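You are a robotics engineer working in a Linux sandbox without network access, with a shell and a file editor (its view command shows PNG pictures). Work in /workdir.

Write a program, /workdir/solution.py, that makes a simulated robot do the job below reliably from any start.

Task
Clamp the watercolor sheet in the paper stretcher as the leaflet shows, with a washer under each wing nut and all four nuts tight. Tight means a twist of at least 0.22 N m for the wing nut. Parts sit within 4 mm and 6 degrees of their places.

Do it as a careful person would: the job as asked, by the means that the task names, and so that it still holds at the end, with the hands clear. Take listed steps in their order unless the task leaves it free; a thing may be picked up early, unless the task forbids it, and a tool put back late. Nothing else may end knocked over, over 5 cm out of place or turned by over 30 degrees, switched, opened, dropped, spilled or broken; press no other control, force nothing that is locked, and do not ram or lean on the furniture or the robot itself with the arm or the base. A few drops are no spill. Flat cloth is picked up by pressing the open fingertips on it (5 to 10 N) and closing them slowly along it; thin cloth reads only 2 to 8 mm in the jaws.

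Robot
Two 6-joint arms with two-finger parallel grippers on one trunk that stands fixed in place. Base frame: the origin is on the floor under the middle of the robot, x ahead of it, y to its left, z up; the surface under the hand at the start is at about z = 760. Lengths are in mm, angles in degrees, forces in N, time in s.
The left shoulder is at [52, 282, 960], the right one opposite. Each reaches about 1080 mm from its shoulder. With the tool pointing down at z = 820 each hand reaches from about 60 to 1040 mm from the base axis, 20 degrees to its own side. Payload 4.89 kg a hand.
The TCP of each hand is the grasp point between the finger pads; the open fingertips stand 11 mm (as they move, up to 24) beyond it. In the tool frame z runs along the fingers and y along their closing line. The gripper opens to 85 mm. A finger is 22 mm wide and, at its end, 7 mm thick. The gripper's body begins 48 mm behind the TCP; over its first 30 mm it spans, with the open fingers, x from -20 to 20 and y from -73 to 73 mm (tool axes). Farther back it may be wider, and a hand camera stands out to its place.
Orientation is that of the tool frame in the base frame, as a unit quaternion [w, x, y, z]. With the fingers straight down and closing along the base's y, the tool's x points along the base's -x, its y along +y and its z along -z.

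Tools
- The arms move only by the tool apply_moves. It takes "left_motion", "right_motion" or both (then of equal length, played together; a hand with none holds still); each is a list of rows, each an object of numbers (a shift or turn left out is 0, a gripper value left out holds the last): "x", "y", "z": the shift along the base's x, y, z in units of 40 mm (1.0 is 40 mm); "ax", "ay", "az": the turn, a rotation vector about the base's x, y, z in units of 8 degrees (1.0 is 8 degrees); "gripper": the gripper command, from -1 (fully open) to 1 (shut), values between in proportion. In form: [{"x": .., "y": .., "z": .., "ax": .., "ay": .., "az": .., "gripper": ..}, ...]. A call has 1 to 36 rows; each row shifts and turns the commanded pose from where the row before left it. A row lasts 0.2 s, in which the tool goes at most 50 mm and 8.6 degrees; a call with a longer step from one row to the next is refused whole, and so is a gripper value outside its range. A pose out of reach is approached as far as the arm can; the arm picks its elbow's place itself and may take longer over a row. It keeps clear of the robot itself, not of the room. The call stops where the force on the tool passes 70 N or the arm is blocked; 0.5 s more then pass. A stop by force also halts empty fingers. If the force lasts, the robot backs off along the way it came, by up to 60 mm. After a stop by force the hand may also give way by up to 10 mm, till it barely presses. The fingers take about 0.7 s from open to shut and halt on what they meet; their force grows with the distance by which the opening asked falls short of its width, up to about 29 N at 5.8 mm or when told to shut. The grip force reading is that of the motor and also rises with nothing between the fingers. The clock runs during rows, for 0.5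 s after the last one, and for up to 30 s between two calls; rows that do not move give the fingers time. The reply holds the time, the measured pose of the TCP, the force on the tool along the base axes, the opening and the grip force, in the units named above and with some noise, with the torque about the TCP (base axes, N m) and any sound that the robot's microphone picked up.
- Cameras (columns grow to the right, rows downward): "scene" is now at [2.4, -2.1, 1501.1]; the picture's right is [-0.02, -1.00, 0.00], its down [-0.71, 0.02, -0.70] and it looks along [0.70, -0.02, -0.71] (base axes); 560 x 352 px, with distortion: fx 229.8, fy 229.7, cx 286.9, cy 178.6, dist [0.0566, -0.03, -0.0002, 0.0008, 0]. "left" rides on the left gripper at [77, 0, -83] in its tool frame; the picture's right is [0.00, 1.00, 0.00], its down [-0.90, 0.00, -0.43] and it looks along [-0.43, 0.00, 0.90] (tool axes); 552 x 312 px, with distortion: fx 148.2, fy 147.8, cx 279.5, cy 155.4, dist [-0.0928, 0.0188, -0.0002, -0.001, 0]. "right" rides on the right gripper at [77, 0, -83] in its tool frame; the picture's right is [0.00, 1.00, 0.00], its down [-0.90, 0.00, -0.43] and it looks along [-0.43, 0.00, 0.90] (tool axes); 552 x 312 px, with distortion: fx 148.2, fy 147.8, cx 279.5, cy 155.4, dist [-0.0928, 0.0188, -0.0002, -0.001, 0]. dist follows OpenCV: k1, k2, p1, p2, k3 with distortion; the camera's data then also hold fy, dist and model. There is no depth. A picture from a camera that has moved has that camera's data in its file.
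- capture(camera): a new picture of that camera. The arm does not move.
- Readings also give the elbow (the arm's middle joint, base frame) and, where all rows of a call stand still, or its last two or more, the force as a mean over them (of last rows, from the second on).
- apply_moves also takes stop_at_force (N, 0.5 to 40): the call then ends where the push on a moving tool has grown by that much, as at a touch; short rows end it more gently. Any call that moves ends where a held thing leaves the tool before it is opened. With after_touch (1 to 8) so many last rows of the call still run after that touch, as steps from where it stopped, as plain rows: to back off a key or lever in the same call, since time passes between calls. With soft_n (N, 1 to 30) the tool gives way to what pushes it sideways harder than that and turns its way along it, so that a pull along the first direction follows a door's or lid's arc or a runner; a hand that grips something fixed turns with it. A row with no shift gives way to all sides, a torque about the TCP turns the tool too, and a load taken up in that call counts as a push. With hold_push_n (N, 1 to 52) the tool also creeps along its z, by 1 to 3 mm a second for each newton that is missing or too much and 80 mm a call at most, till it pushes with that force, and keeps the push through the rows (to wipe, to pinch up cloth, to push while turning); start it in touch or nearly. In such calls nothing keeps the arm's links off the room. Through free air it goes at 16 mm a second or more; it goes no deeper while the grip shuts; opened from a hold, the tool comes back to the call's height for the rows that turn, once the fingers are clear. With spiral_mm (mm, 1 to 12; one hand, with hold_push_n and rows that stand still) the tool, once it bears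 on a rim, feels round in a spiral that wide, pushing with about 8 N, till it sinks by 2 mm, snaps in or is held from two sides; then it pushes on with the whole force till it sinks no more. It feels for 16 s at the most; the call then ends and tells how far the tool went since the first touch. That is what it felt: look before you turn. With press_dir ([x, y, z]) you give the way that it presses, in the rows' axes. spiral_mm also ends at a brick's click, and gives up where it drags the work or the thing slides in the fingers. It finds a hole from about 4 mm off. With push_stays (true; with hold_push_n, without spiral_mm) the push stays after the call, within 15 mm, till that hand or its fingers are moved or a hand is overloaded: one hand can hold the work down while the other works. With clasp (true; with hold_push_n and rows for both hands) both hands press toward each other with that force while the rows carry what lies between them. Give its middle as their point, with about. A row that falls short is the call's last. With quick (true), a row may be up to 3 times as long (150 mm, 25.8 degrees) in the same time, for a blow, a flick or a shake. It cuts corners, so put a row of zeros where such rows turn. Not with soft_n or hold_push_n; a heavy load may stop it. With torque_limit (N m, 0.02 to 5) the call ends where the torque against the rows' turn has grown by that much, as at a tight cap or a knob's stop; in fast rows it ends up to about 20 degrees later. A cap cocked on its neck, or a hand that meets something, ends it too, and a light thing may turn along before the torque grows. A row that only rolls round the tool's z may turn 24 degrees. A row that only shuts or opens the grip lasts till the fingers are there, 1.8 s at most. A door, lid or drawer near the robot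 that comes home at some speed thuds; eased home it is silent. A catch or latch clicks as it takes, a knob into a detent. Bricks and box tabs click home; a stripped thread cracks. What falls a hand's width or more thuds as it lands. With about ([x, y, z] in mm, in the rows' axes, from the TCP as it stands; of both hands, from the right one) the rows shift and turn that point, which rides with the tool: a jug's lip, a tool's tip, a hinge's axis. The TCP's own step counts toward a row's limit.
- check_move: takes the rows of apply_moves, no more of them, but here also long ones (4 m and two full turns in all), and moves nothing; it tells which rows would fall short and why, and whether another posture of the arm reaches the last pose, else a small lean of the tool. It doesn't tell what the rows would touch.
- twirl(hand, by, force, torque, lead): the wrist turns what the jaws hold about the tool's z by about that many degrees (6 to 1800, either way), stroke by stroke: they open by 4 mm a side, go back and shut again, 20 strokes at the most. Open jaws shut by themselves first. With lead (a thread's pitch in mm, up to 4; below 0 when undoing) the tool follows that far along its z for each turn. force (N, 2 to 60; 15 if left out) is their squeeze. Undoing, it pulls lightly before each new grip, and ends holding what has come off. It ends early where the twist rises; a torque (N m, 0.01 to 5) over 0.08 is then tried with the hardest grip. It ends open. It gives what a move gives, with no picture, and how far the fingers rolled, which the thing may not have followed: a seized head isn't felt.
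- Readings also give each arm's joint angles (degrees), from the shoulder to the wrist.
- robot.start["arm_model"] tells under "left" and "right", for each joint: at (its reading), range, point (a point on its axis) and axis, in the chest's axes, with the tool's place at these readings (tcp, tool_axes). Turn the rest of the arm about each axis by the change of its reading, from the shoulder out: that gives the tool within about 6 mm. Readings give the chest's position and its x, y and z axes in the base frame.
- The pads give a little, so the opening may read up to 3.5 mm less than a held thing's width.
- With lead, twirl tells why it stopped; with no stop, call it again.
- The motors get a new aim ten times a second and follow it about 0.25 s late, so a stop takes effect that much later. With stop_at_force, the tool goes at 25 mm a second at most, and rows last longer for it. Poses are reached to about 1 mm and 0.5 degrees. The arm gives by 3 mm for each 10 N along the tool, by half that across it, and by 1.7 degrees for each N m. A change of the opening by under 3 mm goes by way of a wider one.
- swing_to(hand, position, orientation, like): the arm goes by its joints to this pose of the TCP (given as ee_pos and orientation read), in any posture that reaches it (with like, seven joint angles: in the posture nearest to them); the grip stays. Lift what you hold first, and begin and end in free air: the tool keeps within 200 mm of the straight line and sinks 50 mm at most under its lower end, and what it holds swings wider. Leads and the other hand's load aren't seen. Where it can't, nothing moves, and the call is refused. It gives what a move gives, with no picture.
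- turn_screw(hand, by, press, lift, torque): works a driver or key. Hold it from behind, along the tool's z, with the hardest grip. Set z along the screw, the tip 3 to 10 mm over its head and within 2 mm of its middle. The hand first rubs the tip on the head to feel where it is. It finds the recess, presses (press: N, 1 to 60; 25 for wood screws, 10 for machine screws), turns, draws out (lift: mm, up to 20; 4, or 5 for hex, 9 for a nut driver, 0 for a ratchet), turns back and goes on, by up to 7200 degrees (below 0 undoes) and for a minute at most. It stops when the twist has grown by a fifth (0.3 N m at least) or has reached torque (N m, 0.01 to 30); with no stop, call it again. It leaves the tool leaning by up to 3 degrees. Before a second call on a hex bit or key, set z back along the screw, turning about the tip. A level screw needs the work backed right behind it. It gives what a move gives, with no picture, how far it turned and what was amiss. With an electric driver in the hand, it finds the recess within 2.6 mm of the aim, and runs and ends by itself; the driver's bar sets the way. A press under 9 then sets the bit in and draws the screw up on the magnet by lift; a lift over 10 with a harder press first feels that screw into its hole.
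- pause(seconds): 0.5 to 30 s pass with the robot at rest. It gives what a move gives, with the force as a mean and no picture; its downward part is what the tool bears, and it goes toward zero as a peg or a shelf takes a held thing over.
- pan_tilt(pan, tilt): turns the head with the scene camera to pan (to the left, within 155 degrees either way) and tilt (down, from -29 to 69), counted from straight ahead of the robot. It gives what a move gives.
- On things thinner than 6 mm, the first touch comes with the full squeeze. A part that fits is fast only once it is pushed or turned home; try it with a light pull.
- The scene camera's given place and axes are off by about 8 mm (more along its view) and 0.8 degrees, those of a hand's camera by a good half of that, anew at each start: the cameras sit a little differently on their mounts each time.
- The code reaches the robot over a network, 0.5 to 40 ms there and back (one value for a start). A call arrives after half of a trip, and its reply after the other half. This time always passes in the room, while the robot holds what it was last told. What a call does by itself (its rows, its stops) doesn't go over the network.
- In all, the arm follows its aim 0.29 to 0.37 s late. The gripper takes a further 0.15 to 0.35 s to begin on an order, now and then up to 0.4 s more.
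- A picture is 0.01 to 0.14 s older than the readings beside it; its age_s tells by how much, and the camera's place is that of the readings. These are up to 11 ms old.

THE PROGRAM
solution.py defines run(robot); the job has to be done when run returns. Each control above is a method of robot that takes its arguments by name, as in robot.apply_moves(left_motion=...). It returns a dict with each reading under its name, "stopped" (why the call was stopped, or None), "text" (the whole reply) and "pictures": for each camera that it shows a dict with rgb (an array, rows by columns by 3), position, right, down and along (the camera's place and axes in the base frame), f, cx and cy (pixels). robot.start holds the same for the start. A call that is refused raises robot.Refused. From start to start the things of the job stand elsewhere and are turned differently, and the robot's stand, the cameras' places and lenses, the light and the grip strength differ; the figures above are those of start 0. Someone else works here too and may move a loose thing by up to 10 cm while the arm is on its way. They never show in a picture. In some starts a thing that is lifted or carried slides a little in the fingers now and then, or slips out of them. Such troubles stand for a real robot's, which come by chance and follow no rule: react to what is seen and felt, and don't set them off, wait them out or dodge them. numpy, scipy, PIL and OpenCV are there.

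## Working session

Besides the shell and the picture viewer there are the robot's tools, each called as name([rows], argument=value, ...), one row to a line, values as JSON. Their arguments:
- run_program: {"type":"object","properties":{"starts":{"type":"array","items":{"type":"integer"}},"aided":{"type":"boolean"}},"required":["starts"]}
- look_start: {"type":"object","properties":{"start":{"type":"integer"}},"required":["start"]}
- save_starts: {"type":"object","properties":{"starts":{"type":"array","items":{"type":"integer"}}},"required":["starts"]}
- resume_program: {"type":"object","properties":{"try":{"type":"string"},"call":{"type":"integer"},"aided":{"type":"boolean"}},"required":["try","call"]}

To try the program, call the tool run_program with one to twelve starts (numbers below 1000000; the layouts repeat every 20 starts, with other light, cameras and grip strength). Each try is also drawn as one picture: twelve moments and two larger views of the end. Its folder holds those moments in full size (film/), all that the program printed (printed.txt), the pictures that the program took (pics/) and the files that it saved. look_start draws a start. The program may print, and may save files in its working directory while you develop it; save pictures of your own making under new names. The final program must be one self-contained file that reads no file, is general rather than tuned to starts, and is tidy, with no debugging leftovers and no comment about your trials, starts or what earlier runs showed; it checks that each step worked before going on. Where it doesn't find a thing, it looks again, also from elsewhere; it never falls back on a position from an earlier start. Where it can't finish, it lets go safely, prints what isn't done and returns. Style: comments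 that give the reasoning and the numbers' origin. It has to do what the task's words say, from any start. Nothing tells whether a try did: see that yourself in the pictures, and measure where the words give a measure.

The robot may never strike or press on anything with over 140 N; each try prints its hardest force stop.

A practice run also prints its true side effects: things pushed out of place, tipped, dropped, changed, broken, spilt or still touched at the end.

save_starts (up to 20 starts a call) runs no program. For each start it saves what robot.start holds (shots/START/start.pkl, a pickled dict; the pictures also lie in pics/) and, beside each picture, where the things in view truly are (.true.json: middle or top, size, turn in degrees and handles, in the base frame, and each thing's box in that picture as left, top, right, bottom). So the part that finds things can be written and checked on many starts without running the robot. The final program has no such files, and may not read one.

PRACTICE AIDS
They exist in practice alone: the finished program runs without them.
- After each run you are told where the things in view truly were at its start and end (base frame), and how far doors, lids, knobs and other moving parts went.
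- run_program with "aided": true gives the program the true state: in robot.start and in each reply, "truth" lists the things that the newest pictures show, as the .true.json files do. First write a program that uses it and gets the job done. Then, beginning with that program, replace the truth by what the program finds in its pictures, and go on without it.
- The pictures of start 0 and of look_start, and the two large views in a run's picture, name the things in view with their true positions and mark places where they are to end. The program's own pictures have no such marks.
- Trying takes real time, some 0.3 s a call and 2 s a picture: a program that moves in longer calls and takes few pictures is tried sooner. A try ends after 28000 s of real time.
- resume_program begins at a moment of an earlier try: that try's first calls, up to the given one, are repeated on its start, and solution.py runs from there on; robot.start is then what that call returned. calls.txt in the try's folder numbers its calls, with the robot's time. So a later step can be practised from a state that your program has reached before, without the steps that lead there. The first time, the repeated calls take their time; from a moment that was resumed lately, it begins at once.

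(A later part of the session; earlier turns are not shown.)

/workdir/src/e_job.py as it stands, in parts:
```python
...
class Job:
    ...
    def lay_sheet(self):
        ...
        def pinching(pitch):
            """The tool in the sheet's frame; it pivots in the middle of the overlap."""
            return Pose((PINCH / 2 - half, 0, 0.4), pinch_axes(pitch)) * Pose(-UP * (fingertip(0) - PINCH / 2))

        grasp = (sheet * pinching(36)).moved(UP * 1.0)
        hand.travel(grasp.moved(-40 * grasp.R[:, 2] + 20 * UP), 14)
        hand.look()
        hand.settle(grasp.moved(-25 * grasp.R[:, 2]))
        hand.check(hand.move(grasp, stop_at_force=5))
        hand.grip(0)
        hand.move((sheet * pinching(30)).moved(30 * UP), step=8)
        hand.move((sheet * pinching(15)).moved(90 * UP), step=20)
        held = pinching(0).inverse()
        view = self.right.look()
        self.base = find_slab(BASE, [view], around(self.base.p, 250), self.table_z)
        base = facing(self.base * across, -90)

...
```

View /workdir/v/a.png

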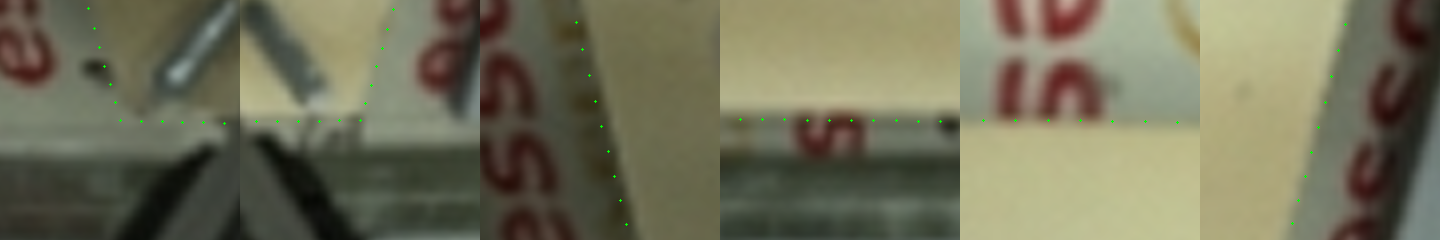

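```bash
cd /workdir; c() { sed -E 's/stopped in row ([0-9]+).*/STOP\1/; s/stop_at_force/saf/' | cut -c1-170; }; grep -A7 '^put long' runs/010_start55/log.txt | grep -v look| c; echo; grep -A8 '^put washer' runs/010_start47/log.txt | grep -v look| head -17 | c; echo; sed -n '/^bars/,/^bar 0/p' runs/010_start42/log.txt | grep -v look | cut -c1-130 | c | sed -n '2,12p;24,40p'
```

```text
put long bar held 0.8121886082146274 [ 0.22  1.16 -0.16] [ 0.   -0.04  0.2 ] base 0.7235431416283051 [0.58 0.15 0.  ] 0.1196868515498295
#106 t150 r n3 [558.  -21.2 829.5] yaw -4.0 lean 0.3 F [-0.6 -0.1 -0.3] T [0.03 0.02 0.  ] w 26.1   
#107 t152 r n3 [558.2 -20.2 829.6] yaw -4.0 lean 0.3 F [ 0.5 -0.2  0.6] T [ 0.   -0.04  0.01] w 26.1   
#108 t153 r n3 [557.1 -20.  829.4] yaw -4.0 lean 0.3 F [ 1.3  0.5 -0.5] T [-0.02  0.   -0.02] w 26.1   
#109 t155 r n6 [557.6 -21.4 820.6] yaw -4.0 lean 0.3 F [-0.6 -0.9 -0.3] T [ 0.01 -0.02  0.  ] w 26.1 {'saf': 4}  
depth 5.496739975826927 None off [ 0.28 -1.09]
#110 t157 r n5 [557.2 -20.5 810.8] yaw -4.0 lean 0.3 F [-0.7  0.2  1.6] T [-0.04  0.14  0.  ] w 26.1 {'saf': 8} STOP5
seated 5.903260024173051
--
put long bar held 0.8340154218116967 [ 0.19  1.2  -1.49] [-0.   -1.41  0.16] base 0.7090987614035601 [-0.03 -0.2   0.  ] -0.022536819209420855
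#128 t180 r n3 [567.1 101.  830.1] yaw -3.9 lean 1.2 F [ 0.6 -0.5 -1.3] T [-0.01  0.    0.  ] w 26.4   
#129 t181 r n3 [566.3 100.9 829.6] yaw -3.9 lean 1.2 F [-0.6  0.3  0.2] T [0.03 0.02 0.  ] w 26.4   
#130 t182 r n3 [566.1 100.9 830.6] yaw -3.9 lean 1.2 F [ 0.7  0.2 -0.2] T [ 0.03  0.   -0.02] w 26.4   
#131 t184 r n6 [566.5 101.1 821.7] yaw -3.9 lean 1.2 F [-0.2 -0.7 -0.5] T [ 0.   -0.01  0.  ] w 26.4 {'saf': 4}  
depth 5.695418057896063 None off [ 0.26 -0.02]
#132 t186 r n5 [566.4 101.  813.1] yaw -3.8 lean 1.3 F [ 0.3 -0.2  1.7] T [0.03 0.01 0.03] w 26.0 {'saf': 8} STOP5
seated 6.90458194210396

put washer held 0.4307427257299423 [ 0.07  0.41 -0.  ] [0. 0. 0.] base 0.6381246933418887 [0.15 0.86 0.  ] -0.07622137821307717
#153 t213 l n3 [543.8  -6.7 833.4] yaw -0.1 lean 0.2 F [-0.2  0.2 -1. ] T [0.   0.   0.02] w 19.9   
#154 t214 l n3 [544.6  -8.1 833.1] yaw -0.1 lean 0.2 F [-0.2 -0.2  0. ] T [-0.02  0.01  0.04] w 19.9   
#155 t216 l n6 [544.5  -8.  824. ] yaw -0.1 lean 0.2 F [ 0.   0.1 -0.4] T [0.   0.02 0.01] w 19.9 {'saf': 4}  
depth 6.099068128328554 None off [-0.04  0.19]
#156 t217 l n2 [544.4  -8.  820. ] yaw -0.1 lean 0.2 F [-2.2  0.6  3.8] T [ 0.   -0.01 -0.04] w 19.9 {'saf': 8}  
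seated 4.1009318716714915
#157 t218 l n1 [544.4  -8.2 819.5] yaw -0.1 lean 0.2 F [0.2 0.4 1.1] T [ 0.02 -0.02  0.02] w 31.8   
#158 t219 l n2 [544.2  -8.  866.5] yaw -0.1 lean 0.2 F [ 0.  -0.8  0.1] T [ 0.    0.03 -0.01] w 31.8   
--
put washer held 0.5294117647058824 [0.37 0.2  0.  ] [0. 0. 0.] base 0.355581318555407 [-0.    0.05  0.  ] -0.29227934232108055
#175 t238 l n3 [ 666.5 -192.8  832.9] yaw -0.0 lean 0.3 F [0.5 0.7 0.1] T [0.   0.03 0.  ] w 19.9   
#176 t239 l n3 [ 665.6 -192.8  833.3] yaw -0.0 lean 0.3 F [0.2 0.5 0.1] T [ 0.01  0.02 -0.02] w 19.9   
#177 t241 l n6 [ 665.4 -192.6  827. ] yaw -0.0 lean 0.4 F [-0.2  0.8  3.5] T [ 0.06  0.03 -0.01] w 19.9 {'saf': 4}  
depth 2.700210377191297 None off [-0.3  -0.12]
#178 t242 l n3 [ 665.5 -192.7  827. ] yaw -0.0 lean 0.4 F [-0.2  0.4  1.9] T [0.01 0.07 0.02] w 19.9 {'saf': 8} STOP3
seated 11.499789622808748

#18 t36 r n13 [697.2 128.3 900.7] yaw 82.9 lean 22.3 F [ 0.6 -0.4  0.2] T [ 0.02 -0.01 -0.01] w 85.0   
#19 t38 l n8 [713.1 544.4 839.5] yaw -0.1 lean 54.0 F [-0.7 -0.4  0. ] T [-0.02 -0.02 -0.02] w 13.8   
#21 t39 l n3 [714.6 531.  809.5] yaw -0.1 lean 54.0 F [-0.8  0.4 -0.4] T [ 0.01  0.01 -0.03] w 13.8   
#22 t41 l n1 [712.9 511.2 794.8] yaw -0.1 lean 53.9 F [ 0.  -0.2 -0.6] T [-0.01  0.02 -0.01] w 13.8 {'saf': 5}  
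#23 t42 l n1 [713.  511.4 796.2] yaw -0.1 lean 55.0 F [ 0.8 -0.3  3.8] T [-0.63 -0.01 -0.01] w 8.6   
#24 t44 l n4 [714.5 511.  822.9] yaw -0.1 lean 59.6 F [-0.7 -1.2  2.4] T [-0.49  0.07 -0.1 ] w 4.7   
#25 t45 l n3 [714.  515.6 878.4] yaw 0.3 lean 74.3 F [0.  0.5 0. ] T [0.03 0.   0.  ] w 1.0   
#27 t49 l n12 [699.3 222.5 880.7] yaw -1.2 lean 74.2 F [ 0.1 -0.5  1. ] T [0.   0.   0.02] w 1.0   
sheet 0.5040957530721414 0.4861115409040209 [ 0.94 -5.37 99.16] [ 0.8  17.57  0.31]
#29 t50 l n3 [704.1 220.1 857.9] yaw -1.4 lean 75.8 F [-0.3 -0.4 -0.3] T [-0.01 -0.01 -0.11] w 1.0   
#30 t52 l n3 [705.3 220.4 857.8] yaw -1.3 lean 75.8 F [0.1 0.9 0. ] T [-0.05  0.02 -0.02] w 1.0   
#42 t64 l n1 [704.7 236.5 802.7] yaw -0.9 lean 56.8 F [ 0.5 -2.   1.6] T [-0.06  0.   -0.02] w 15.9   
#43 t65 l n4 [704.2 261.3 802.2] yaw -0.9 lean 56.5 F [-0.3 -0.7  0.3] T [ 0.01 -0.01  0.  ] w 15.9   
#44 t66 l n2 [704.1 261.7 866.9] yaw -0.8 lean 56.7 F [-0.3  0.1  0.4] T [ 0.04  0.01 -0.05] w 15.9   
#45 t69 l n8 [683.5 475.1 907.8] yaw 0.2 lean 0.4 F [-0.6  0.   0.2] T [-0.01  0.02  0.  ] w 85.0   
sheet 0.6992283001498948 0.48007145915527755 [-3.97  3.03 20.45] [ 0.39  0.27 -0.79]
#48 t74 r n24 [ 524.9 -165.7  839.9] yaw -89.8 lean 0.3 F [ 1.  -0.7 -0.6] T [-0.04 -0.01 -0.03] w 40.4   
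#50 t75 r n1 [ 524.2 -164.5  867.9] yaw -89.7 lean 0.3 F [ 0.1  0.  -0.7] T [ 0.02 -0.02 -0.02] w 40.4   
#51 t76 r n3 [ 643.9 -165.8  869.5] yaw -90.0 lean 0.2 F [-0.1 -0.7 -0.1] T [0.02 0.03 0.  ] w 40.4   
bar 0.796104951829934 0.7921920373947491 [-0.78  0.44 -0.13]
```

View /workdir/runs/010_start42/film.png

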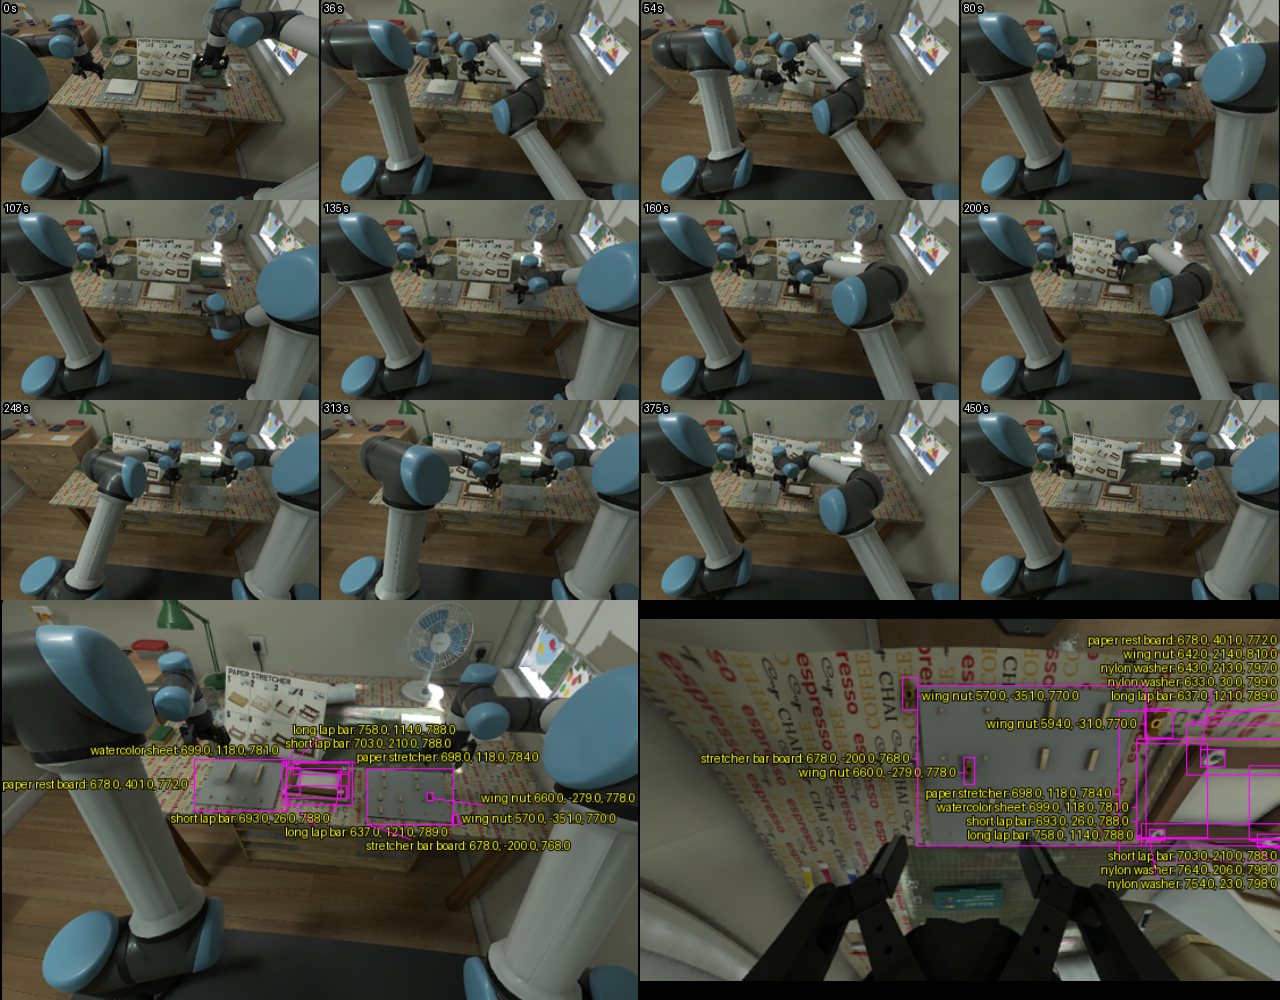

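```bash
cd /workdir && ls && wc -l src/*.py hooks.py dev.py sh.py tr.py lay.py && cat build.sh && cat src/a_geometry.py src/b_vision.py
```

```text
base.py
build.sh
cal1.py
calf.py
cam.py
data.py
dev.py
fixL0.npy
fixR0.npy
hooks.py
lay.py
m1.py
pics
runs
sh.py
shots
solution.py
src
start0
t1.py
t10.py
t11.py
t12.py
t2.py
t3.py
t4.py
t5.py
t6.py
t7.py
t8.py
t9.py
tr.py
v
  135 src/a_geometry.py
  300 src/b_vision.py
  137 src/c_finding.py
  139 src/d_motion.py
  253 src/e_job.py
   24 hooks.py
   34 dev.py
   18 sh.py
    7 tr.py
   18 lay.py
 1065 total
#!/bin/bash
cd /workdir
if [ "$1" = final ]; then cat src/[a-z]_*.py > solution.py; else cat src/[a-z]_*.py hooks.py $@ > solution.py; fi
python3 -c "import ast;ast.parse(open('/workdir/solution.py').read())" && wc -l solution.py
import itertools

import cv2
import numpy as np
from scipy.optimize import least_squares
from scipy.spatial.transform import Rotation

# ------------------------------------------------------------------------------------------
# Geometry.  Millimetres and degrees throughout; part sizes are measured from close pictures.
# ------------------------------------------------------------------------------------------
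UP = np.array([0.0, 0.0, 1.0])
TABLE_Z = 760.0                 # given with the robot; the camera calibration refines it
CAMERA_IN_TOOL = np.array([77.0, 0.0, -83.0])
FULL_OPENING = 85.0

BASE_SIZE = (236.0, 170.0, 18.0)
STUD_X, STUD_Y, STUD_TOP = 92.0, 61.0, 47.0     # in the base's frame, from its underside
SHEET_SIZE = (210.0, 148.0, 0.8)
BAR_WIDTH, BAR_HEIGHT = 26.0, 14.0              # the laps are 26 mm long and half as high
WASHER_RADIUS, WASHER_HEIGHT = 10.0, 5.0
HUB_HEIGHT, NUT_HEIGHT = 10.5, 20.0
BOARD_HEIGHT = 8.0                              # the grey boards that the parts come on


def vec(x=0.0, y=0.0, z=0.0):
    return np.array([x, y, z], float)


def unit(v):
    return v / np.linalg.norm(v, axis=-1, keepdims=True)


def turn(rotvec):
    return Rotation.from_rotvec(rotvec, degrees=True).as_matrix()


def rotvec(matrix):
    return Rotation.from_matrix(matrix).as_rotvec(degrees=True)


def wrap(angle, period=360.0):
    return (angle + period / 2) % period - period / 2


def heading(v):
    return float(np.degrees(np.arctan2(v[1], v[0])))


def lean(v):
    """Angle between a direction and straight up."""
    return float(np.degrees(np.arccos(np.clip(v[2], -1, 1))))


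class Pose:
    """A place p and axes R (columns); a * b chains two poses, a(x) maps points."""

    def __init__(self, p=(0, 0, 0), R=np.eye(3)):
        self.p, self.R = np.array(p, float), np.array(R, float)

    def __call__(self, points):
        return np.asarray(points, float) @ self.R.T + self.p

    def __mul__(self, other):
        return Pose(self(other.p), self.R @ other.R)

    def inverse(self):
        return Pose(-self.R.T @ self.p, self.R.T)

    def moved(self, shift, spin=(0, 0, 0)):
        """Shifted, and turned about its own place; both along the outer frame's axes."""
        return Pose(self.p + shift, turn(spin) @ self.R)

    @property
    def yaw(self):
        return heading(self.R[:, 0])


def flat(p, yaw=0.0):
    return Pose(p, turn(UP * yaw))


def downward(yaw=0.0, tilt=0.0):
    """Tool axes with the fingers down.  The camera looks along yaw; tilt swings them back."""
    return turn(UP * yaw) @ turn((0, tilt, 0)) @ np.diag([-1.0, 1.0, -1.0])


def fingertip(opening):
    """How far the tips stand beyond the TCP: they swing on 57 mm links, from 11 to 24 mm."""
    return 24.2 - 57.0 + np.sqrt(57.0 ** 2 - (opening / 2 - 6.0) ** 2)


def box(xs, ys, zs):
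    return np.array(list(itertools.product(xs, ys, zs)), float)


def disc(radius, z, centre=(0.0, 0.0), corners=24):
    a = np.linspace(0, 2 * np.pi, corners, endpoint=False)
    return np.c_[centre[0] + radius * np.cos(a), centre[1] + radius * np.sin(a), np.full(corners, z)]


class Shape:
    """A part as convex solids (corner lists), the rims of its holes, and a test for its colour."""

    def __init__(self, name, colour, solids, holes=(), spacing=4.0):
        self.name, self.colour, self.solids, self.holes = name, colour, solids, holes
        self.spacing = spacing
        self.corners = np.concatenate(solids)


def bar_shape(name, hole_x, lap_zs):
    half, sides = BAR_WIDTH / 2, (-BAR_WIDTH / 2, BAR_WIDTH / 2)
    solids = [box((half - hole_x, hole_x - half), sides, (-7, 7)),
              box((-hole_x - half, hole_x + half), sides, lap_zs)]
    shape = Shape(name, "mahogany", solids, [disc(3.5, lap_zs[1], (s * hole_x, 0), 12) for s in (1, -1)], 3.0)
    shape.hole_x, shape.lap_zs = hole_x, lap_zs
    return shape


def wing(side):
    profile = [(5.5, 3), (11, 4.5), (16, 10), (17, 14), (15.5, 18.5), (13, 20), (9.5, 19.5), (7, 15), (5.5, 10)]
    return np.array([(side * r, y, z) for r, z in profile for y in (-1.8, 1.8)])


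STUDS = np.array([(STUD_X, STUD_Y), (-STUD_X, -STUD_Y), (STUD_X, -STUD_Y), (-STUD_X, STUD_Y)])

# Frames: x along the length (the wings), z up; the origin is under the middle, for bars in it.
BASE = Shape("stretcher", "pine", [box((-118, 118), (-85, 85), (0, BASE_SIZE[2]))])
SHEET = Shape("sheet", "white", [box((-105, 105), (-74, 74), (0, SHEET_SIZE[2]))],
              [disc(4.5, SHEET_SIZE[2], s, 12) for s in STUDS])
SHORT_BAR = bar_shape("short bar", STUD_Y, (-7, 0))
LONG_BAR = bar_shape("long bar", STUD_X, (0, 7))
WASHER = Shape("washer", "nylon", [np.r_[disc(WASHER_RADIUS, 0), disc(WASHER_RADIUS, WASHER_HEIGHT)]], (), 1.5)
NUT = Shape("wing nut", "brass", [np.r_[disc(7.0, 0), disc(6.3, HUB_HEIGHT)], wing(1), wing(-1)], (), 1.2)


# ------------------------------------------------------------------------------------------
# Pictures
# ------------------------------------------------------------------------------------------
def ramp(x, low, high):
    return np.clip((x - low) / (high - low), 0.0, 1.0)


def sample(image, uv, how=cv2.INTER_LINEAR):
    uv = np.asarray(uv, np.float32)
    return cv2.remap(image, uv[..., 0], uv[..., 1], how)


def peak_offset(before, at, after):
    """Where a parabola through three samples peaks, from the middle one."""
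    return np.clip((before - after) / np.minimum(2 * (before - 2 * at + after), -1e-9), -0.5, 0.5)


class View:
    """One picture with its camera; `tool` and `opening` tell where the own fingers hide things."""

    def __init__(self, picture, mount=np.zeros(6), cast=None, tool=None, opening=FULL_OPENING):
        self.rgb = np.asarray(picture["rgb"], np.float32)
        u, _, vt = np.linalg.svd(np.array([picture[k] for k in ("right", "down", "along")], float).T)
        self.given = Pose(picture["position"], u @ vt)
        self.focal = np.array([picture["f"], picture.get("fy", picture["f"])])
        self.middle = np.array([picture["cx"], picture["cy"]])
        self.dist = np.array(picture.get("dist", np.zeros(5)), float)
        self.tool, self.opening = tool, opening
        self.cast = self.own_cast() if cast is None else cast
        self.set_mount(mount)

    def set_mount(self, mount):
        """Corrects the given camera pose by a shift and a turn in the camera's own axes."""
        self.camera = self.given * Pose(mount[:3], turn(mount[3:6]))
        self.cache = {}

    def own_cast(self):
        """The median log colour ratios: most of the room is near grey, so this is the cast."""
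        part = self.rgb[:self.rgb.shape[0] * 2 // 3] + 3
        return np.median(np.log(part[..., :2] / part[..., 1:]).reshape(-1, 2), axis=0)

    def distort(self, x, y):
        k1, k2, p1, p2, k3 = self.dist
        r2 = x * x + y * y
        gain = 1 + r2 * (k1 + r2 * (k2 + r2 * k3))
        return (x * gain + 2 * p1 * x * y + p2 * (r2 + 2 * x * x),
                y * gain + p1 * (r2 + 2 * y * y) + 2 * p2 * x * y)

    def project(self, points):
        q = (np.asarray(points, float) - self.camera.p) @ self.camera.R
        # The lens polynomial folds back far outside the picture, so such points are pushed away.
        off_axis = np.hypot(q[..., 0], q[..., 1])
        limit = 2.4 if self.dist[1] >= 0 else 1.6
        depth = np.maximum(q[..., 2], off_axis / limit + 1e-6)
        uv = np.stack(self.distort(q[..., 0] / depth, q[..., 1] / depth), -1) * self.focal
        return self.middle + uv * np.where(depth > q[..., 2], 3.0, 1.0)[..., None]

    def plan(self, image, area, z, step=1.0, how=cv2.INTER_LINEAR):
        """The image as seen from above on the level z; rows run along x, columns along y."""
        x, y = np.meshgrid(np.arange(area[0], area[1], step), np.arange(area[2], area[3], step), indexing="ij")
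        return sample(image, self.project(np.stack([x, y, np.full_like(x, z)], -1)), how)

    def paint(self, solids, pose, grow=0):
        """The mask of convex solids; their edges are cut up because the lens bends them."""
        mask = np.zeros(self.rgb.shape[:2], np.uint8)
        for solid in solids:
            ring = pose(solid)[self.hull(pose(solid))]
            dense = np.linspace(ring, np.roll(ring, -1, 0), 8, endpoint=False).swapaxes(0, 1)
            cv2.fillPoly(mask, [np.int32(self.project(dense.reshape(-1, 3)) * 8)], 1, shift=3)
        return cv2.dilate(mask, np.ones((2 * grow + 1,) * 2, np.uint8))

    def gnomonic(self, points, toward):
        """Central projection on a plane that faces `toward`; straight lines stay straight."""
        axis = unit(toward - self.camera.p)
        across = unit(np.cross(self.camera.R[:, 1], axis))
        d = points - self.camera.p
        return 1000 * np.c_[d @ across, d @ np.cross(axis, across)] / np.maximum(d @ axis, 1.0)[:, None]

    def hull(self, points):
        xy = self.gnomonic(points, points.mean(0)).astype(np.float32)
        return cv2.convexHull(xy, returnPoints=False).ravel()

    @property
    def clear(self):
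        """1 where the picture shows the room, 0 at its border and on the own gripper."""
        if "clear" not in self.cache:
            mask = np.zeros(self.rgb.shape[:2], np.uint8)
            mask[2:-2, 20:-20] = 1
            if self.tool is not None:
                tip, gap = fingertip(self.opening), self.opening / 2
                solids = [box((-20, 20), (-75, 75), (-75, tip - 62))]
                for s in (1, -1):
                    solids.append(box((-11, 11), (s * gap, s * (gap + 8)), (tip - 40, tip)))
                    solids.append(np.r_[box((-11, 11), (s * gap, s * (gap + 9)), (tip - 8,)),
                                        box((-18, 18), (s * gap, s * (gap + 22)), (tip - 42,)),
                                        box((-20, 20), (0, s * 72), (-70,))])
                mask[self.paint(solids, self.tool, 2) > 0] = 0
            self.cache["clear"] = mask
        return self.cache["clear"]

    def colour(self, name):
        """How much each pixel looks like a material, 0 to 1, from log ratios less the cast.

        As (red/green, green/blue) the cloth reads (0, 0), the grey boards (-0.06, -0.12), the
        base (0.06, 0.12), the bars (0.25, 0.1), red print (0.7, -0.2) and brass (0.2, 0.8).
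        """
        if name not in self.cache:
            rgb = cv2.GaussianBlur(self.rgb, (0, 0), 0.6) + 3
            red = np.log(rgb[..., 0] / rgb[..., 1]) - self.cast[0]
            yellow = np.log(rgb[..., 1] / rgb[..., 2]) - self.cast[1]
            light = np.log(rgb[..., 1] / np.median(rgb[:rgb.shape[0] * 2 // 3, :, 1]))
            if name == "pine":
                like = ramp(red + yellow, 0.03, 0.16) * ramp(red, 0.22, 0.14) * ramp(yellow, 0.45, 0.3)
            elif name == "mahogany":
                like = (ramp(red, 0.06, 0.17) * ramp(red - yellow, -0.12, -0.02) * ramp(red - yellow, 0.5, 0.35)
                        * ramp(yellow, -0.16, -0.08))
            elif name == "brass":
                like = ramp(yellow + 0.25 * np.clip(-light, -0.5, 0.6), 0.3, 0.6) * ramp(red, 0.5, 0.35)
            elif name == "nylon":       # small and white: lighter than what lies around it
                nearby = cv2.medianBlur(self.rgb[..., 1].astype(np.uint8), 41) + 3.0
                like = ramp(np.log(rgb[..., 1] / nearby), 0.05, 0.4) * ramp(red + yellow, 0.22, 0.12)
            else:
                like = ramp(light, -0.1, 1.0) * ramp(red + yellow, 0.12, 0.04)
            self.cache[name] = like.astype(np.float32)
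        return self.cache[name]


def calibrate(views, area, table_z, free_height):
    """Finds how a hand camera really sits, from the cloth's print seen in several poses.

    The right mount makes all views agree on the table's plane.  Returns the mount, the table's
    height, and the median disagreement that is left (mm).
    """
    guess, half = np.r_[np.zeros(6), table_z], 10
    for reach in (26, 4, 3):        # the given mount can put the print 25 mm off
        for view in views:
            view.set_mount(guess)
        plans = [v.plan(v.rgb.mean(2), area, guess[6], 1.0, cv2.INTER_CUBIC) for v in views]
        margin = np.ones((2 * (half + min(reach, 12)) + 1,) * 2, np.uint8)
        usable = [cv2.erode(v.plan(v.clear, area, guess[6], 1.0, cv2.INTER_NEAREST), margin, borderValue=0)
                  for v in views]
        padded = [cv2.copyMakeBorder(p, *[reach] * 4, cv2.BORDER_REPLICATE) for p in plans]
        pairs = []
        for i, j in itertools.combinations(range(len(views)), 2):
            corners = cv2.goodFeaturesToTrack(plans[i], 100, 0.01, 10, mask=usable[i] & usable[j], blockSize=9)
            found = []
            for c, r in ([] if corners is None else corners[:, 0].astype(int)):
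                match = cv2.matchTemplate(
                    padded[j][r - half:r + half + 2 * reach + 1, c - half:c + half + 2 * reach + 1],
                    plans[i][r - half:r + half + 1, c - half:c + half + 1], cv2.TM_CCOEFF_NORMED)
                a, b = np.unravel_index(match.argmax(), match.shape)
                if match[a, b] > 0.85 and 0 < a < 2 * reach and 0 < b < 2 * reach:
                    spot = vec(area[0] + r, area[2] + c, guess[6])
                    found.append((spot, spot + vec(a - reach + peak_offset(*match[a - 1:a + 2, b]),
                                                   b - reach + peak_offset(*match[a, b - 1:b + 2]))))
            if found:
                pairs.append([(views[k].given, views[k].camera.inverse()(spots))
                              for k, spots in zip((i, j), np.swapaxes(found, 0, 1))])
        if sum(len(pair[0][1]) for pair in pairs) < 40:
            return np.zeros(6), table_z, np.inf

        def landing(x, given, rays):
            camera = given * Pose(x[:3], turn(x[3:6]))
            rays = rays @ camera.R.T
            return camera.p[:2] + rays[:, :2] * (x[6] - camera.p[2]) / rays[:, 2:]

        def misfit(x):
            gaps = [(landing(x, *a) - landing(x, *b)).ravel() for a, b in pairs]
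            return np.concatenate(gaps + [np.full(20, (x[6] - table_z) * (0.02 if free_height else 3.0))])

        result = least_squares(misfit, guess, loss="cauchy", f_scale=0.4 if reach < 10 else 1.0)
        guess = result.x
    return guess[:6], guess[6], float(np.median(np.abs(result.fun)))


# ------------------------------------------------------------------------------------------
# Fitting a part's outline to pictures
# ------------------------------------------------------------------------------------------
ON_LEVEL = (50, 50, 0, 0, 0, 30)        # how freely a fit may shift (mm) and turn (degrees)
ANY_WAY = (50, 50, 50, 30, 30, 30)


def outline(shape, pose, view):
    """Points of the part on its visible outline, and the picture's direction out of the part."""
    solids = [pose(s) for s in shape.solids]
    middle = pose(shape.corners).mean(0)
    flats = [view.gnomonic(s, middle).astype(np.float32) for s in solids]
    hulls = [cv2.convexHull(f, returnPoints=False).ravel() for f in flats]
    rings = [(k, solids[k][h], 1) for k, h in enumerate(hulls)]
    rings += [(None, pose(rim)[view.hull(pose(rim))], -1) for rim in shape.holes if pose.R[2, 2] > 0]
    points, ahead, signs, on_hole = [], [], [], []
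    for k, ring, sign in rings:
        edges = np.roll(ring, -1, 0) - ring
        lengths = np.linalg.norm(edges, axis=1)
        ends = np.cumsum(lengths)
        along = np.arange(0.5 * shape.spacing, ends[-1], shape.spacing if sign > 0 else 1.5)
        n = np.searchsorted(ends, along)
        spots = ring[n] + edges[n] * (1 - (ends[n] - along) / lengths[n])[:, None]
        xy = view.gnomonic(spots, middle)
        outward = view.gnomonic(spots + 0.1 * unit(edges[n]), middle) - xy
        outward = unit(np.c_[outward[:, 1], -outward[:, 0]] + 1e-12)
        keep = np.ones(len(spots), bool)
        if k is not None:       # where another of its solids lies right outside, there is no outline
            probes = xy + outward * 700 / np.linalg.norm(middle - view.camera.p)
            for other, (f, h) in enumerate(zip(flats, hulls)):
                if other != k:
                    keep &= [cv2.pointPolygonTest(f[h], (float(x), float(y)), False) < 0 for x, y in probes]
        points.append(spots[keep])
        ahead.append(spots[keep] + 0.1 * unit(edges[n])[keep])
        signs.append(np.full(keep.sum(), sign))
    points, ahead, signs = map(np.concatenate, (points, ahead, signs))
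    tangent = unit(view.project(ahead) - view.project(points) + 1e-12)
    return points, np.c_[tangent[:, 1], -tangent[:, 0]] * signs[:, None], signs < 0


def find_edges(shape, pose, view, reach, clear):
    """Looks up to `reach` pixels across the outline for the part's edge.

    An edge is where the colour changes most while the part's own colour ends.  Returns the
    points, their directions, where the edge was found, how plain it is there (0 to 1), and
    which points are on holes.
    """
    points, normals, on_hole = outline(shape, pose, view)
    uv = view.project(points)
    steps = np.arange(-reach - 2.5, reach + 2.6, 0.5)
    seen = sample(clear, uv[:, None] + normals[:, None] * vec(-2, 0, 2)[:, None], cv2.INTER_NEAREST).all(1)
    if seen.sum() < 4:
        return points[:0], normals[:0], uv[:0], np.zeros(0), on_hole[:0]
    points, normals, uv, on_hole = points[seen], normals[seen], uv[seen], on_hole[seen]
    lines = uv[:, None] + normals[:, None] * steps[:, None]
    sideways = 0.8 * np.c_[normals[:, 1], -normals[:, 0]][:, None]
    rgb = sum(sample(view.rgb, lines + s * sideways, cv2.INTER_CUBIC) for s in (-1, 0, 1)) / 3
    like = sample(view.colour(shape.colour), lines)
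    if shape.colour == "mahogany":      # a bar's hole shows its own dark wall, so it goes by brightness
        light = rgb.mean(2)
        like[on_hole] = (light / (light.max(1, keepdims=True) + 1))[on_hole]
    n = len(steps)
    ending = sum(like[:, 5 - k:n - 5 - k] - like[:, 5 + k:n - 5 + k] for k in (2, 3, 4, 5)) / 4
    change = np.linalg.norm(rgb[:, 6:n - 4] - rgb[:, 4:n - 6], axis=2)
    inner = steps[5:-5]
    score = np.maximum(ending, 0) * change * np.exp(-0.5 * (inner / (reach + 0.5)) ** 2)
    score *= sample(clear, lines[:, 5:-5], cv2.INTER_NEAREST)
    rows, best = np.arange(len(uv)), np.clip(score.argmax(1), 1, len(inner) - 2)
    plain = ramp(ending[rows, best], 0.08, 0.35) * ramp(change[rows, best], 1.5, 6.0)
    for _ in range(2):                  # climb to the steepest point, which blur does not shift
        near = np.stack([change[rows, best + k] for k in (-1, 0, 1)])
        best = np.clip(best + near.argmax(0) - 1, 1, len(inner) - 2)
    offset = inner[best] + 0.5 * peak_offset(*(change[rows, best + k] for k in (-1, 0, 1)))
    return points, normals, uv + normals * offset[:, None], plain, on_hole


def fit(shape, start, views, freedom=ANY_WAY, reaches=(6, 4, 2, 1.5), axes=np.eye(3), hidden=()):
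    """Moves a part's pose until its outline lies on the edges in the pictures.

    `freedom` is the expected size of the shifts along and the turns about `axes` (0: none);
    `hidden` lists (shape, pose) of things in front.  The returned pose carries `quality`, the
    share of its visible outline that lies on an edge, and `holes`, the same for its holes alone.
    """
    freedom = np.array(freedom, float)
    masks = []
    for view in views:
        mask = view.clear.copy()
        for other, where in hidden:
            mask[view.paint(other.solids, where, 2) > 0] = 0
        masks.append(mask)

    def posed(x):
        return start.moved(axes @ (x[:3] * freedom[:3]), axes @ (x[3:] * freedom[3:]))

    def gaps(x, found):
        pose = posed(x)
        return np.concatenate([((v.project(pose(local)) - at) * normals).sum(1) for v, local, normals, at in found])

    x = np.zeros(6)
    for reach in reaches:
        pose, found, plain, on_hole = posed(x), [], [], []
        for view, mask in zip(views, masks):
            points, normals, at, clarity, holes = find_edges(shape, pose, view, reach, mask)
            found.append((view, pose.inverse()(points), normals, at))
            plain.append(clarity)
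            on_hole.append(holes)
        plain, on_hole = np.concatenate(plain), np.concatenate(on_hole)
        gap = gaps(x, found)
        if len(gap) == 0:
            break
        slope = np.stack([(gaps(x + 1e-3 * e, found) - gap) / 1e-3 for e in np.eye(6)], 1)
        step = np.zeros(6)
        for scale in np.geomspace(reach, max(0.3, reach / 4), 6):
            # Neighbouring points err together, hence an error of a whole pixel for each of them.
            weight = plain / (1 + ((gap + slope @ step) / scale) ** 2)
            step = -np.linalg.solve(slope.T @ (weight[:, None] * slope) + np.eye(6), slope.T @ (weight * gap) + x)
        x = x + step
    pose = posed(x)
    gap = gaps(x, found)
    agrees = plain * ramp(np.abs(gap), 1.0, 0.5)
    pose.quality = float(agrees.mean()) if len(gap) >= 12 else 0.0
    pose.holes = float(agrees[on_hole].mean()) if on_hole.any() else 0.0
    return pose
```

```bash
cd /workdir && cat src/c_finding.py src/d_motion.py
```

```text
# ------------------------------------------------------------------------------------------
# Finding the parts
# ------------------------------------------------------------------------------------------
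def around(p, reach):
    """A square area (x from, x to, y from, y to) about a point."""
    return p[0] - reach, p[0] + reach, p[1] - reach, p[1] + reach


def evidence(views, colour, area, z, step):
    """Plans of where a colour is, as the mean of the views that see each spot, and of what is seen."""
    seen = sum(v.plan(v.clear.astype(np.float32), area, z, step) for v in views)
    like = sum(v.plan(v.colour(colour) * v.clear, area, z, step) for v in views)
    return like / np.maximum(seen, 1.0), np.minimum(seen, 1.0)


def patches(views, colour, area, z, length, width, count):
    """The places where a rectangle has the colour and its surroundings do not, best first."""
    step = float(np.clip(width / 8, 1.0, 4.0))
    like, seen = evidence(views, colour, area, z, step)
    rim = np.clip(width / 2, 6.0, 20.0)
    half = int((np.hypot(length, width) / 2 + rim) / step)
    x, y = np.mgrid[-half:half + 1, -half:half + 1] * step

    def mean_over(region, if_unseen):
        """Hidden spots count for little, and against the part."""
        kernel = np.float32(region / region.sum())
        total, share = (cv2.filter2D(p, -1, kernel, borderType=cv2.BORDER_CONSTANT) for p in (like, seen))
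        return (total + 0.2 * (1 - share) * if_unseen) / (share + 0.2 * (1 - share))

    yaws = np.arange(0.0, 180.0, 4.0 if length > 1.2 * width else 180.0)
    scores = []
    for c, s in zip(np.cos(np.radians(yaws)), np.sin(np.radians(yaws))):
        outside = np.maximum(np.abs(x * c + y * s) - length / 2, np.abs(y * c - x * s) - width / 2)
        scores.append(mean_over(outside < 0, 0.0) - mean_over((outside >= 0) & (outside < rim), 0.7))
    best, best_yaw = np.max(scores, 0), yaws[np.argmax(scores, 0)]
    found = []
    while len(found) < count and best.max() > 0.15:
        r, c = np.unravel_index(best.argmax(), best.shape)
        pose = flat((area[0] + r * step, area[2] + c * step, z), best_yaw[r, c])
        pose.contrast = float(best[r, c])
        found.append(pose)
        x, y = np.indices(best.shape) * step
        local = pose.inverse()(np.stack([x + area[0], y + area[2], np.full_like(x, z)], -1))
        best[(np.abs(local[..., 0]) < length * 0.75 + 4) & (np.abs(local[..., 1]) < width * 0.8 + 4)] = 0
    return found


def best_of(poses, least):
    """The best fit, or None where even that has less than this quality."""
    return max((p for p in poses if p.quality >= least), key=lambda p: p.quality, default=None)


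def find_slab(shape, views, area, z, freedom=ON_LEVEL, least=0.4):
    """The sheet or the stretcher, its underside at about z."""
    length, width, height = shape.corners.max(0) - shape.corners.min(0)
    starts = [p for p in patches(views, shape.colour, area, z + height, length, width, 1) if p.contrast > 0.25]
    return best_of([fit(shape, p.moved(-UP * height), views, freedom, (8, 6, 4, 2, 1.5)) for p in starts], least)


def find_sheet(views, area, z):
    """The leaflet is white too, but only the sheet has the four holes."""
    starts = patches(views, SHEET.colour, area, z, *SHEET_SIZE[:2], 3)
    poses = [fit(SHEET, p, views, (50, 50, 20, 5, 5, 30), (8, 6, 4, 2, 1.5)) for p in starts]
    return best_of([p for p in poses if p.holes > 0.4 and contrast(SHEET, p, views) > 0.15], 0.5)


def find_washers(views, area, z):
    """The washers that lie with their underside at z, best first."""
    starts = patches(views, WASHER.colour, area, z + WASHER_HEIGHT, 17.0, 17.0, 6)
    poses = [fit(WASHER, p.moved(-UP * WASHER_HEIGHT), views, (10, 10, 0, 0, 0, 0), (3, 2, 1.5)) for p in starts]
    return sorted((p for p in poses if p.quality > 0.5 and contrast(WASHER, p, views) > 0.35), key=lambda p: -p.quality)


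def fit_bar(shape, start, views):
    """A bar may lean on an edge; seen from above its roll has several near fits, so all are tried."""
    return best_of([fit(shape, start * Pose(R=turn((roll, 0, 0))), views, reaches=(6, 4, 3, 2, 1.5))
                    for roll in (0, -16, 16, -30, 30)], 0.0)


def find_bars(views, area, table_z):
    """All bars in the area as (shape, pose), best first."""
    found = []
    for shape in (SHORT_BAR, LONG_BAR):
        for start in patches(views, "mahogany", area, table_z + 22, np.ptp(shape.corners[:, 0]), BAR_WIDTH, 8):
            if start.contrast > 0.25:
                pose = fit(shape, start.moved(-UP * 5), views)
                if pose.quality > 0.25 and pose.holes > 0.15 and table_z < pose.p[2] < table_z + 65:
                    found.append((pose.quality + pose.holes + start.contrast, shape, pose))
    bars = []
    for _, shape, pose in sorted(found, key=lambda f: -f[0]):
        # A short bar also fits on part of a long one, and the other way round, but less well.
        offsets = [other.inverse()(pose.p) for _, other in bars]
        if not any(abs(d[0]) < 80 and abs(d[1]) < 14 for d in offsets):
            bars.append((shape, pose))
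    return bars


def brass_spots(views, area, table_z):
    """Where nuts may be, best first: yellow print is thinner and paler than a nut's hub."""
    return [p.p for p in patches(views, "brass", area, table_z + 11, 13.0, 13.0, 8) if p.contrast > 0.2]


def contrast(shape, pose, views):
    """How much more the part's colour shows inside its outline than just outside."""
    values = []
    for view in views:
        inner = view.paint(shape.solids, pose)
        ring = cv2.dilate(inner, np.ones((7, 7), np.uint8)) - inner
        inner, ring = (inner & view.clear) > 0, (ring & view.clear) > 0
        if inner.any() and ring.any():
            values.append(view.colour(shape.colour)[inner].mean() - view.colour(shape.colour)[ring].mean())
    return float(np.mean(values)) if values else 0.0


def find_nut(views, near, table_z, reach=25.0):
    """The full pose of the nut nearest to a point, whether it stands, leans or lies."""
    area, peaks = around(near, reach), []
    for z in table_z + np.arange(6.0, 44.0, 3.0):      # the views agree only at its true height
        like = np.min([evidence([v], "brass", area, z, 1.0)[0] for v in views], 0)
        like = cv2.GaussianBlur(like, (0, 0), 4.0)
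        r, c = np.unravel_index(like.argmax(), like.shape)
        peaks.append((like[r, c], vec(area[0] + r, area[2] + c, z)))
    strength, middle = max(peaks, key=lambda peak: peak[0])
    if strength < 0.25:
        return None
    standing = [flat(middle, yaw) * Pose(-UP * 7) for yaw in range(0, 180, 12)]
    lying = [flat(middle, yaw) * Pose(R=turn((90, 0, 0))) * flat(-UP * 7, roll)
             for yaw in range(0, 360, 20) for roll in (-16, 16)]
    poses = []
    for starts, count in ((standing, 3), (lying, 4)):
        for start in sorted(starts, key=lambda p: -contrast(NUT, p, views))[:count]:
            pose = fit(NUT, start, views, (10, 10, 10, 20, 20, 20), (4, 3, 3, 2, 2, 1.5))
            pose.quality = (pose.quality + contrast(NUT, pose, views)) / 2
            poses.append(pose)
    return best_of(poses, 0.4)


# ------------------------------------------------------------------------------------------
# Moving
# ------------------------------------------------------------------------------------------
STEP, SPIN = 45.0, 8.0          # per row, a little under the robot's 50 mm and 8.6 degrees
TRAVEL_Z = TABLE_Z + 108.0      # TCP height at which the tips and a held part clear a fitted nut
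MAX_ROWS = 36


class Unfinished(Exception):
    """A step could not be done."""


class Slipped(Exception):
    """A part has left the fingers, or is not where it was; it has to be looked for again."""


def row(shift=(0, 0, 0), spin=(0, 0, 0)):
    """One row of apply_moves, whose units are 40 mm and 8 degrees."""
    values = np.r_[np.divide(shift, 40.0), np.divide(spin, 8.0)]
    return dict(zip(("x", "y", "z", "ax", "ay", "az"), map(float, values)))


def grip_row(opening):
    return {"gripper": float(1 - 2 * np.clip(opening / FULL_OPENING, 0, 1))}


def tool_yaw(pose):
    """The heading from the hand's camera to its fingers."""
    return heading(-pose.R[:, 0])


def rows_between(start, goal, step=STEP, count=1):
    shift, spin = goal.p - start.p, rotvec(goal.R @ start.R.T)
    count = max(count, int(np.ceil(max(np.linalg.norm(shift) / step, np.linalg.norm(spin) / SPIN))))
    return [row(shift / count, spin / count) for _ in range(count)]


def eye(place, yaw=0.0, tilt=0.0):
    """The tool pose that puts the hand's camera at a place; at tilt 25 it looks straight down."""
    R = downward(yaw, tilt)
    return Pose(place - R @ CAMERA_IN_TOOL, R)


class Rig:
    """The robot and its latest readings."""

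    def __init__(self, robot):
        self.robot, self.state = robot, robot.start
        self.left, self.right = Hand(self, "left"), Hand(self, "right")

    def call(self, control, **arguments):
        """Returns why the call was stopped, or None."""
        self.state = getattr(self.robot, control)(**arguments)
        return self.state["stopped"]

    def move_both(self, left, right):
        """Both hands go straight to their goals through free air."""
        count = max(len(rows_between(self.left.pose, left)), len(rows_between(self.right.pose, right)))
        self.call("apply_moves", left_motion=rows_between(self.left.pose, left, count=count),
                  right_motion=rows_between(self.right.pose, right, count=count))


class Hand:
    """One arm.  Every move starts from the measured pose, so errors do not add up."""

    def __init__(self, rig, name):
        self.rig, self.name = rig, name
        self.mount, self.cast = np.zeros(6), None

    def reading(self, what):
        return np.array(self.rig.state[f"{self.name}_{what}"], float)

    @property
    def pose(self):
        return Pose(self.reading("ee_pos"), Rotation.from_quat(np.roll(self.reading("orientation"), -1)).as_matrix())

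    @property
    def opening(self):
        return float(self.reading("grip_width"))

    def look(self):
        picture = self.rig.robot.capture(camera=self.name)["pictures"][self.name]
        return View(picture, self.mount, self.cast, self.pose, self.opening)

    def play(self, rows, **options):
        for first in range(0, len(rows), MAX_ROWS):
            motion = {f"{self.name}_motion": rows[first:first + MAX_ROWS]}
            stopped = self.rig.call("apply_moves", **motion, **options)
            if stopped:
                return stopped
        return None

    def move(self, *goals, step=STEP, opening=None, **options):
        poses = [self.pose, *goals]
        rows = [r for a, b in zip(poses, poses[1:]) for r in rows_between(a, b, step)]
        if opening is not None:
            rows[0].update(grip_row(opening))
        return self.play(rows, **options)

    def shift(self, by, **options):
        return self.move(self.pose.moved(by), **options)

    def grip(self, opening):
        self.play([grip_row(opening)])

    def travel(self, goal, opening=None):
        """Up, across and down, so that nothing on the table is in the way."""
        here = self.pose
        way = [here.moved(UP * max(0.0, TRAVEL_Z - here.p[2])), goal.moved(UP * max(0.0, TRAVEL_Z - goal.p[2]))]
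        if abs(tool_yaw(goal) - tool_yaw(here)) > 150:      # the short way round would pass the wrist's stop
            way.insert(1, Pose((way[0].p + way[1].p) / 2, downward((tool_yaw(goal) + tool_yaw(here)) / 2)))
        if here.p[2] < TRAVEL_Z - 1:
            self.check(self.move(way[0]))
        self.check(self.move(*way[1:], *[goal] * int(goal.p[2] < TRAVEL_Z), opening=opening))

    def check(self, stopped):
        if stopped:
            raise Slipped(f"the {self.name} hand was stopped: {stopped}")

    def settle(self, goal, point=(0, 0, 0)):
        """Corrects the few millimetres by which a long move ends off, for a point that rides with the tool.

        The arm reaches poses in steps of about 1 mm and 0.6 degrees; less than half a step is left alone.
        """
        for _ in range(5):
            here = self.pose
            spin = rotvec(goal.R @ here.R.T)
            spin *= np.abs(spin) > 0.35
            shift = goal(point) - here.moved(0, spin)(point)
            shift *= np.abs(shift) > 0.6
            if not (spin.any() or shift.any()):
                break
            self.check(self.play([row(shift / 3, spin / 3)] * 3))

    def look_from(self, place, yaw=0.0, tilt=0.0, opening=None):
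        self.travel(eye(place, yaw, tilt), opening)
        return self.look()
```

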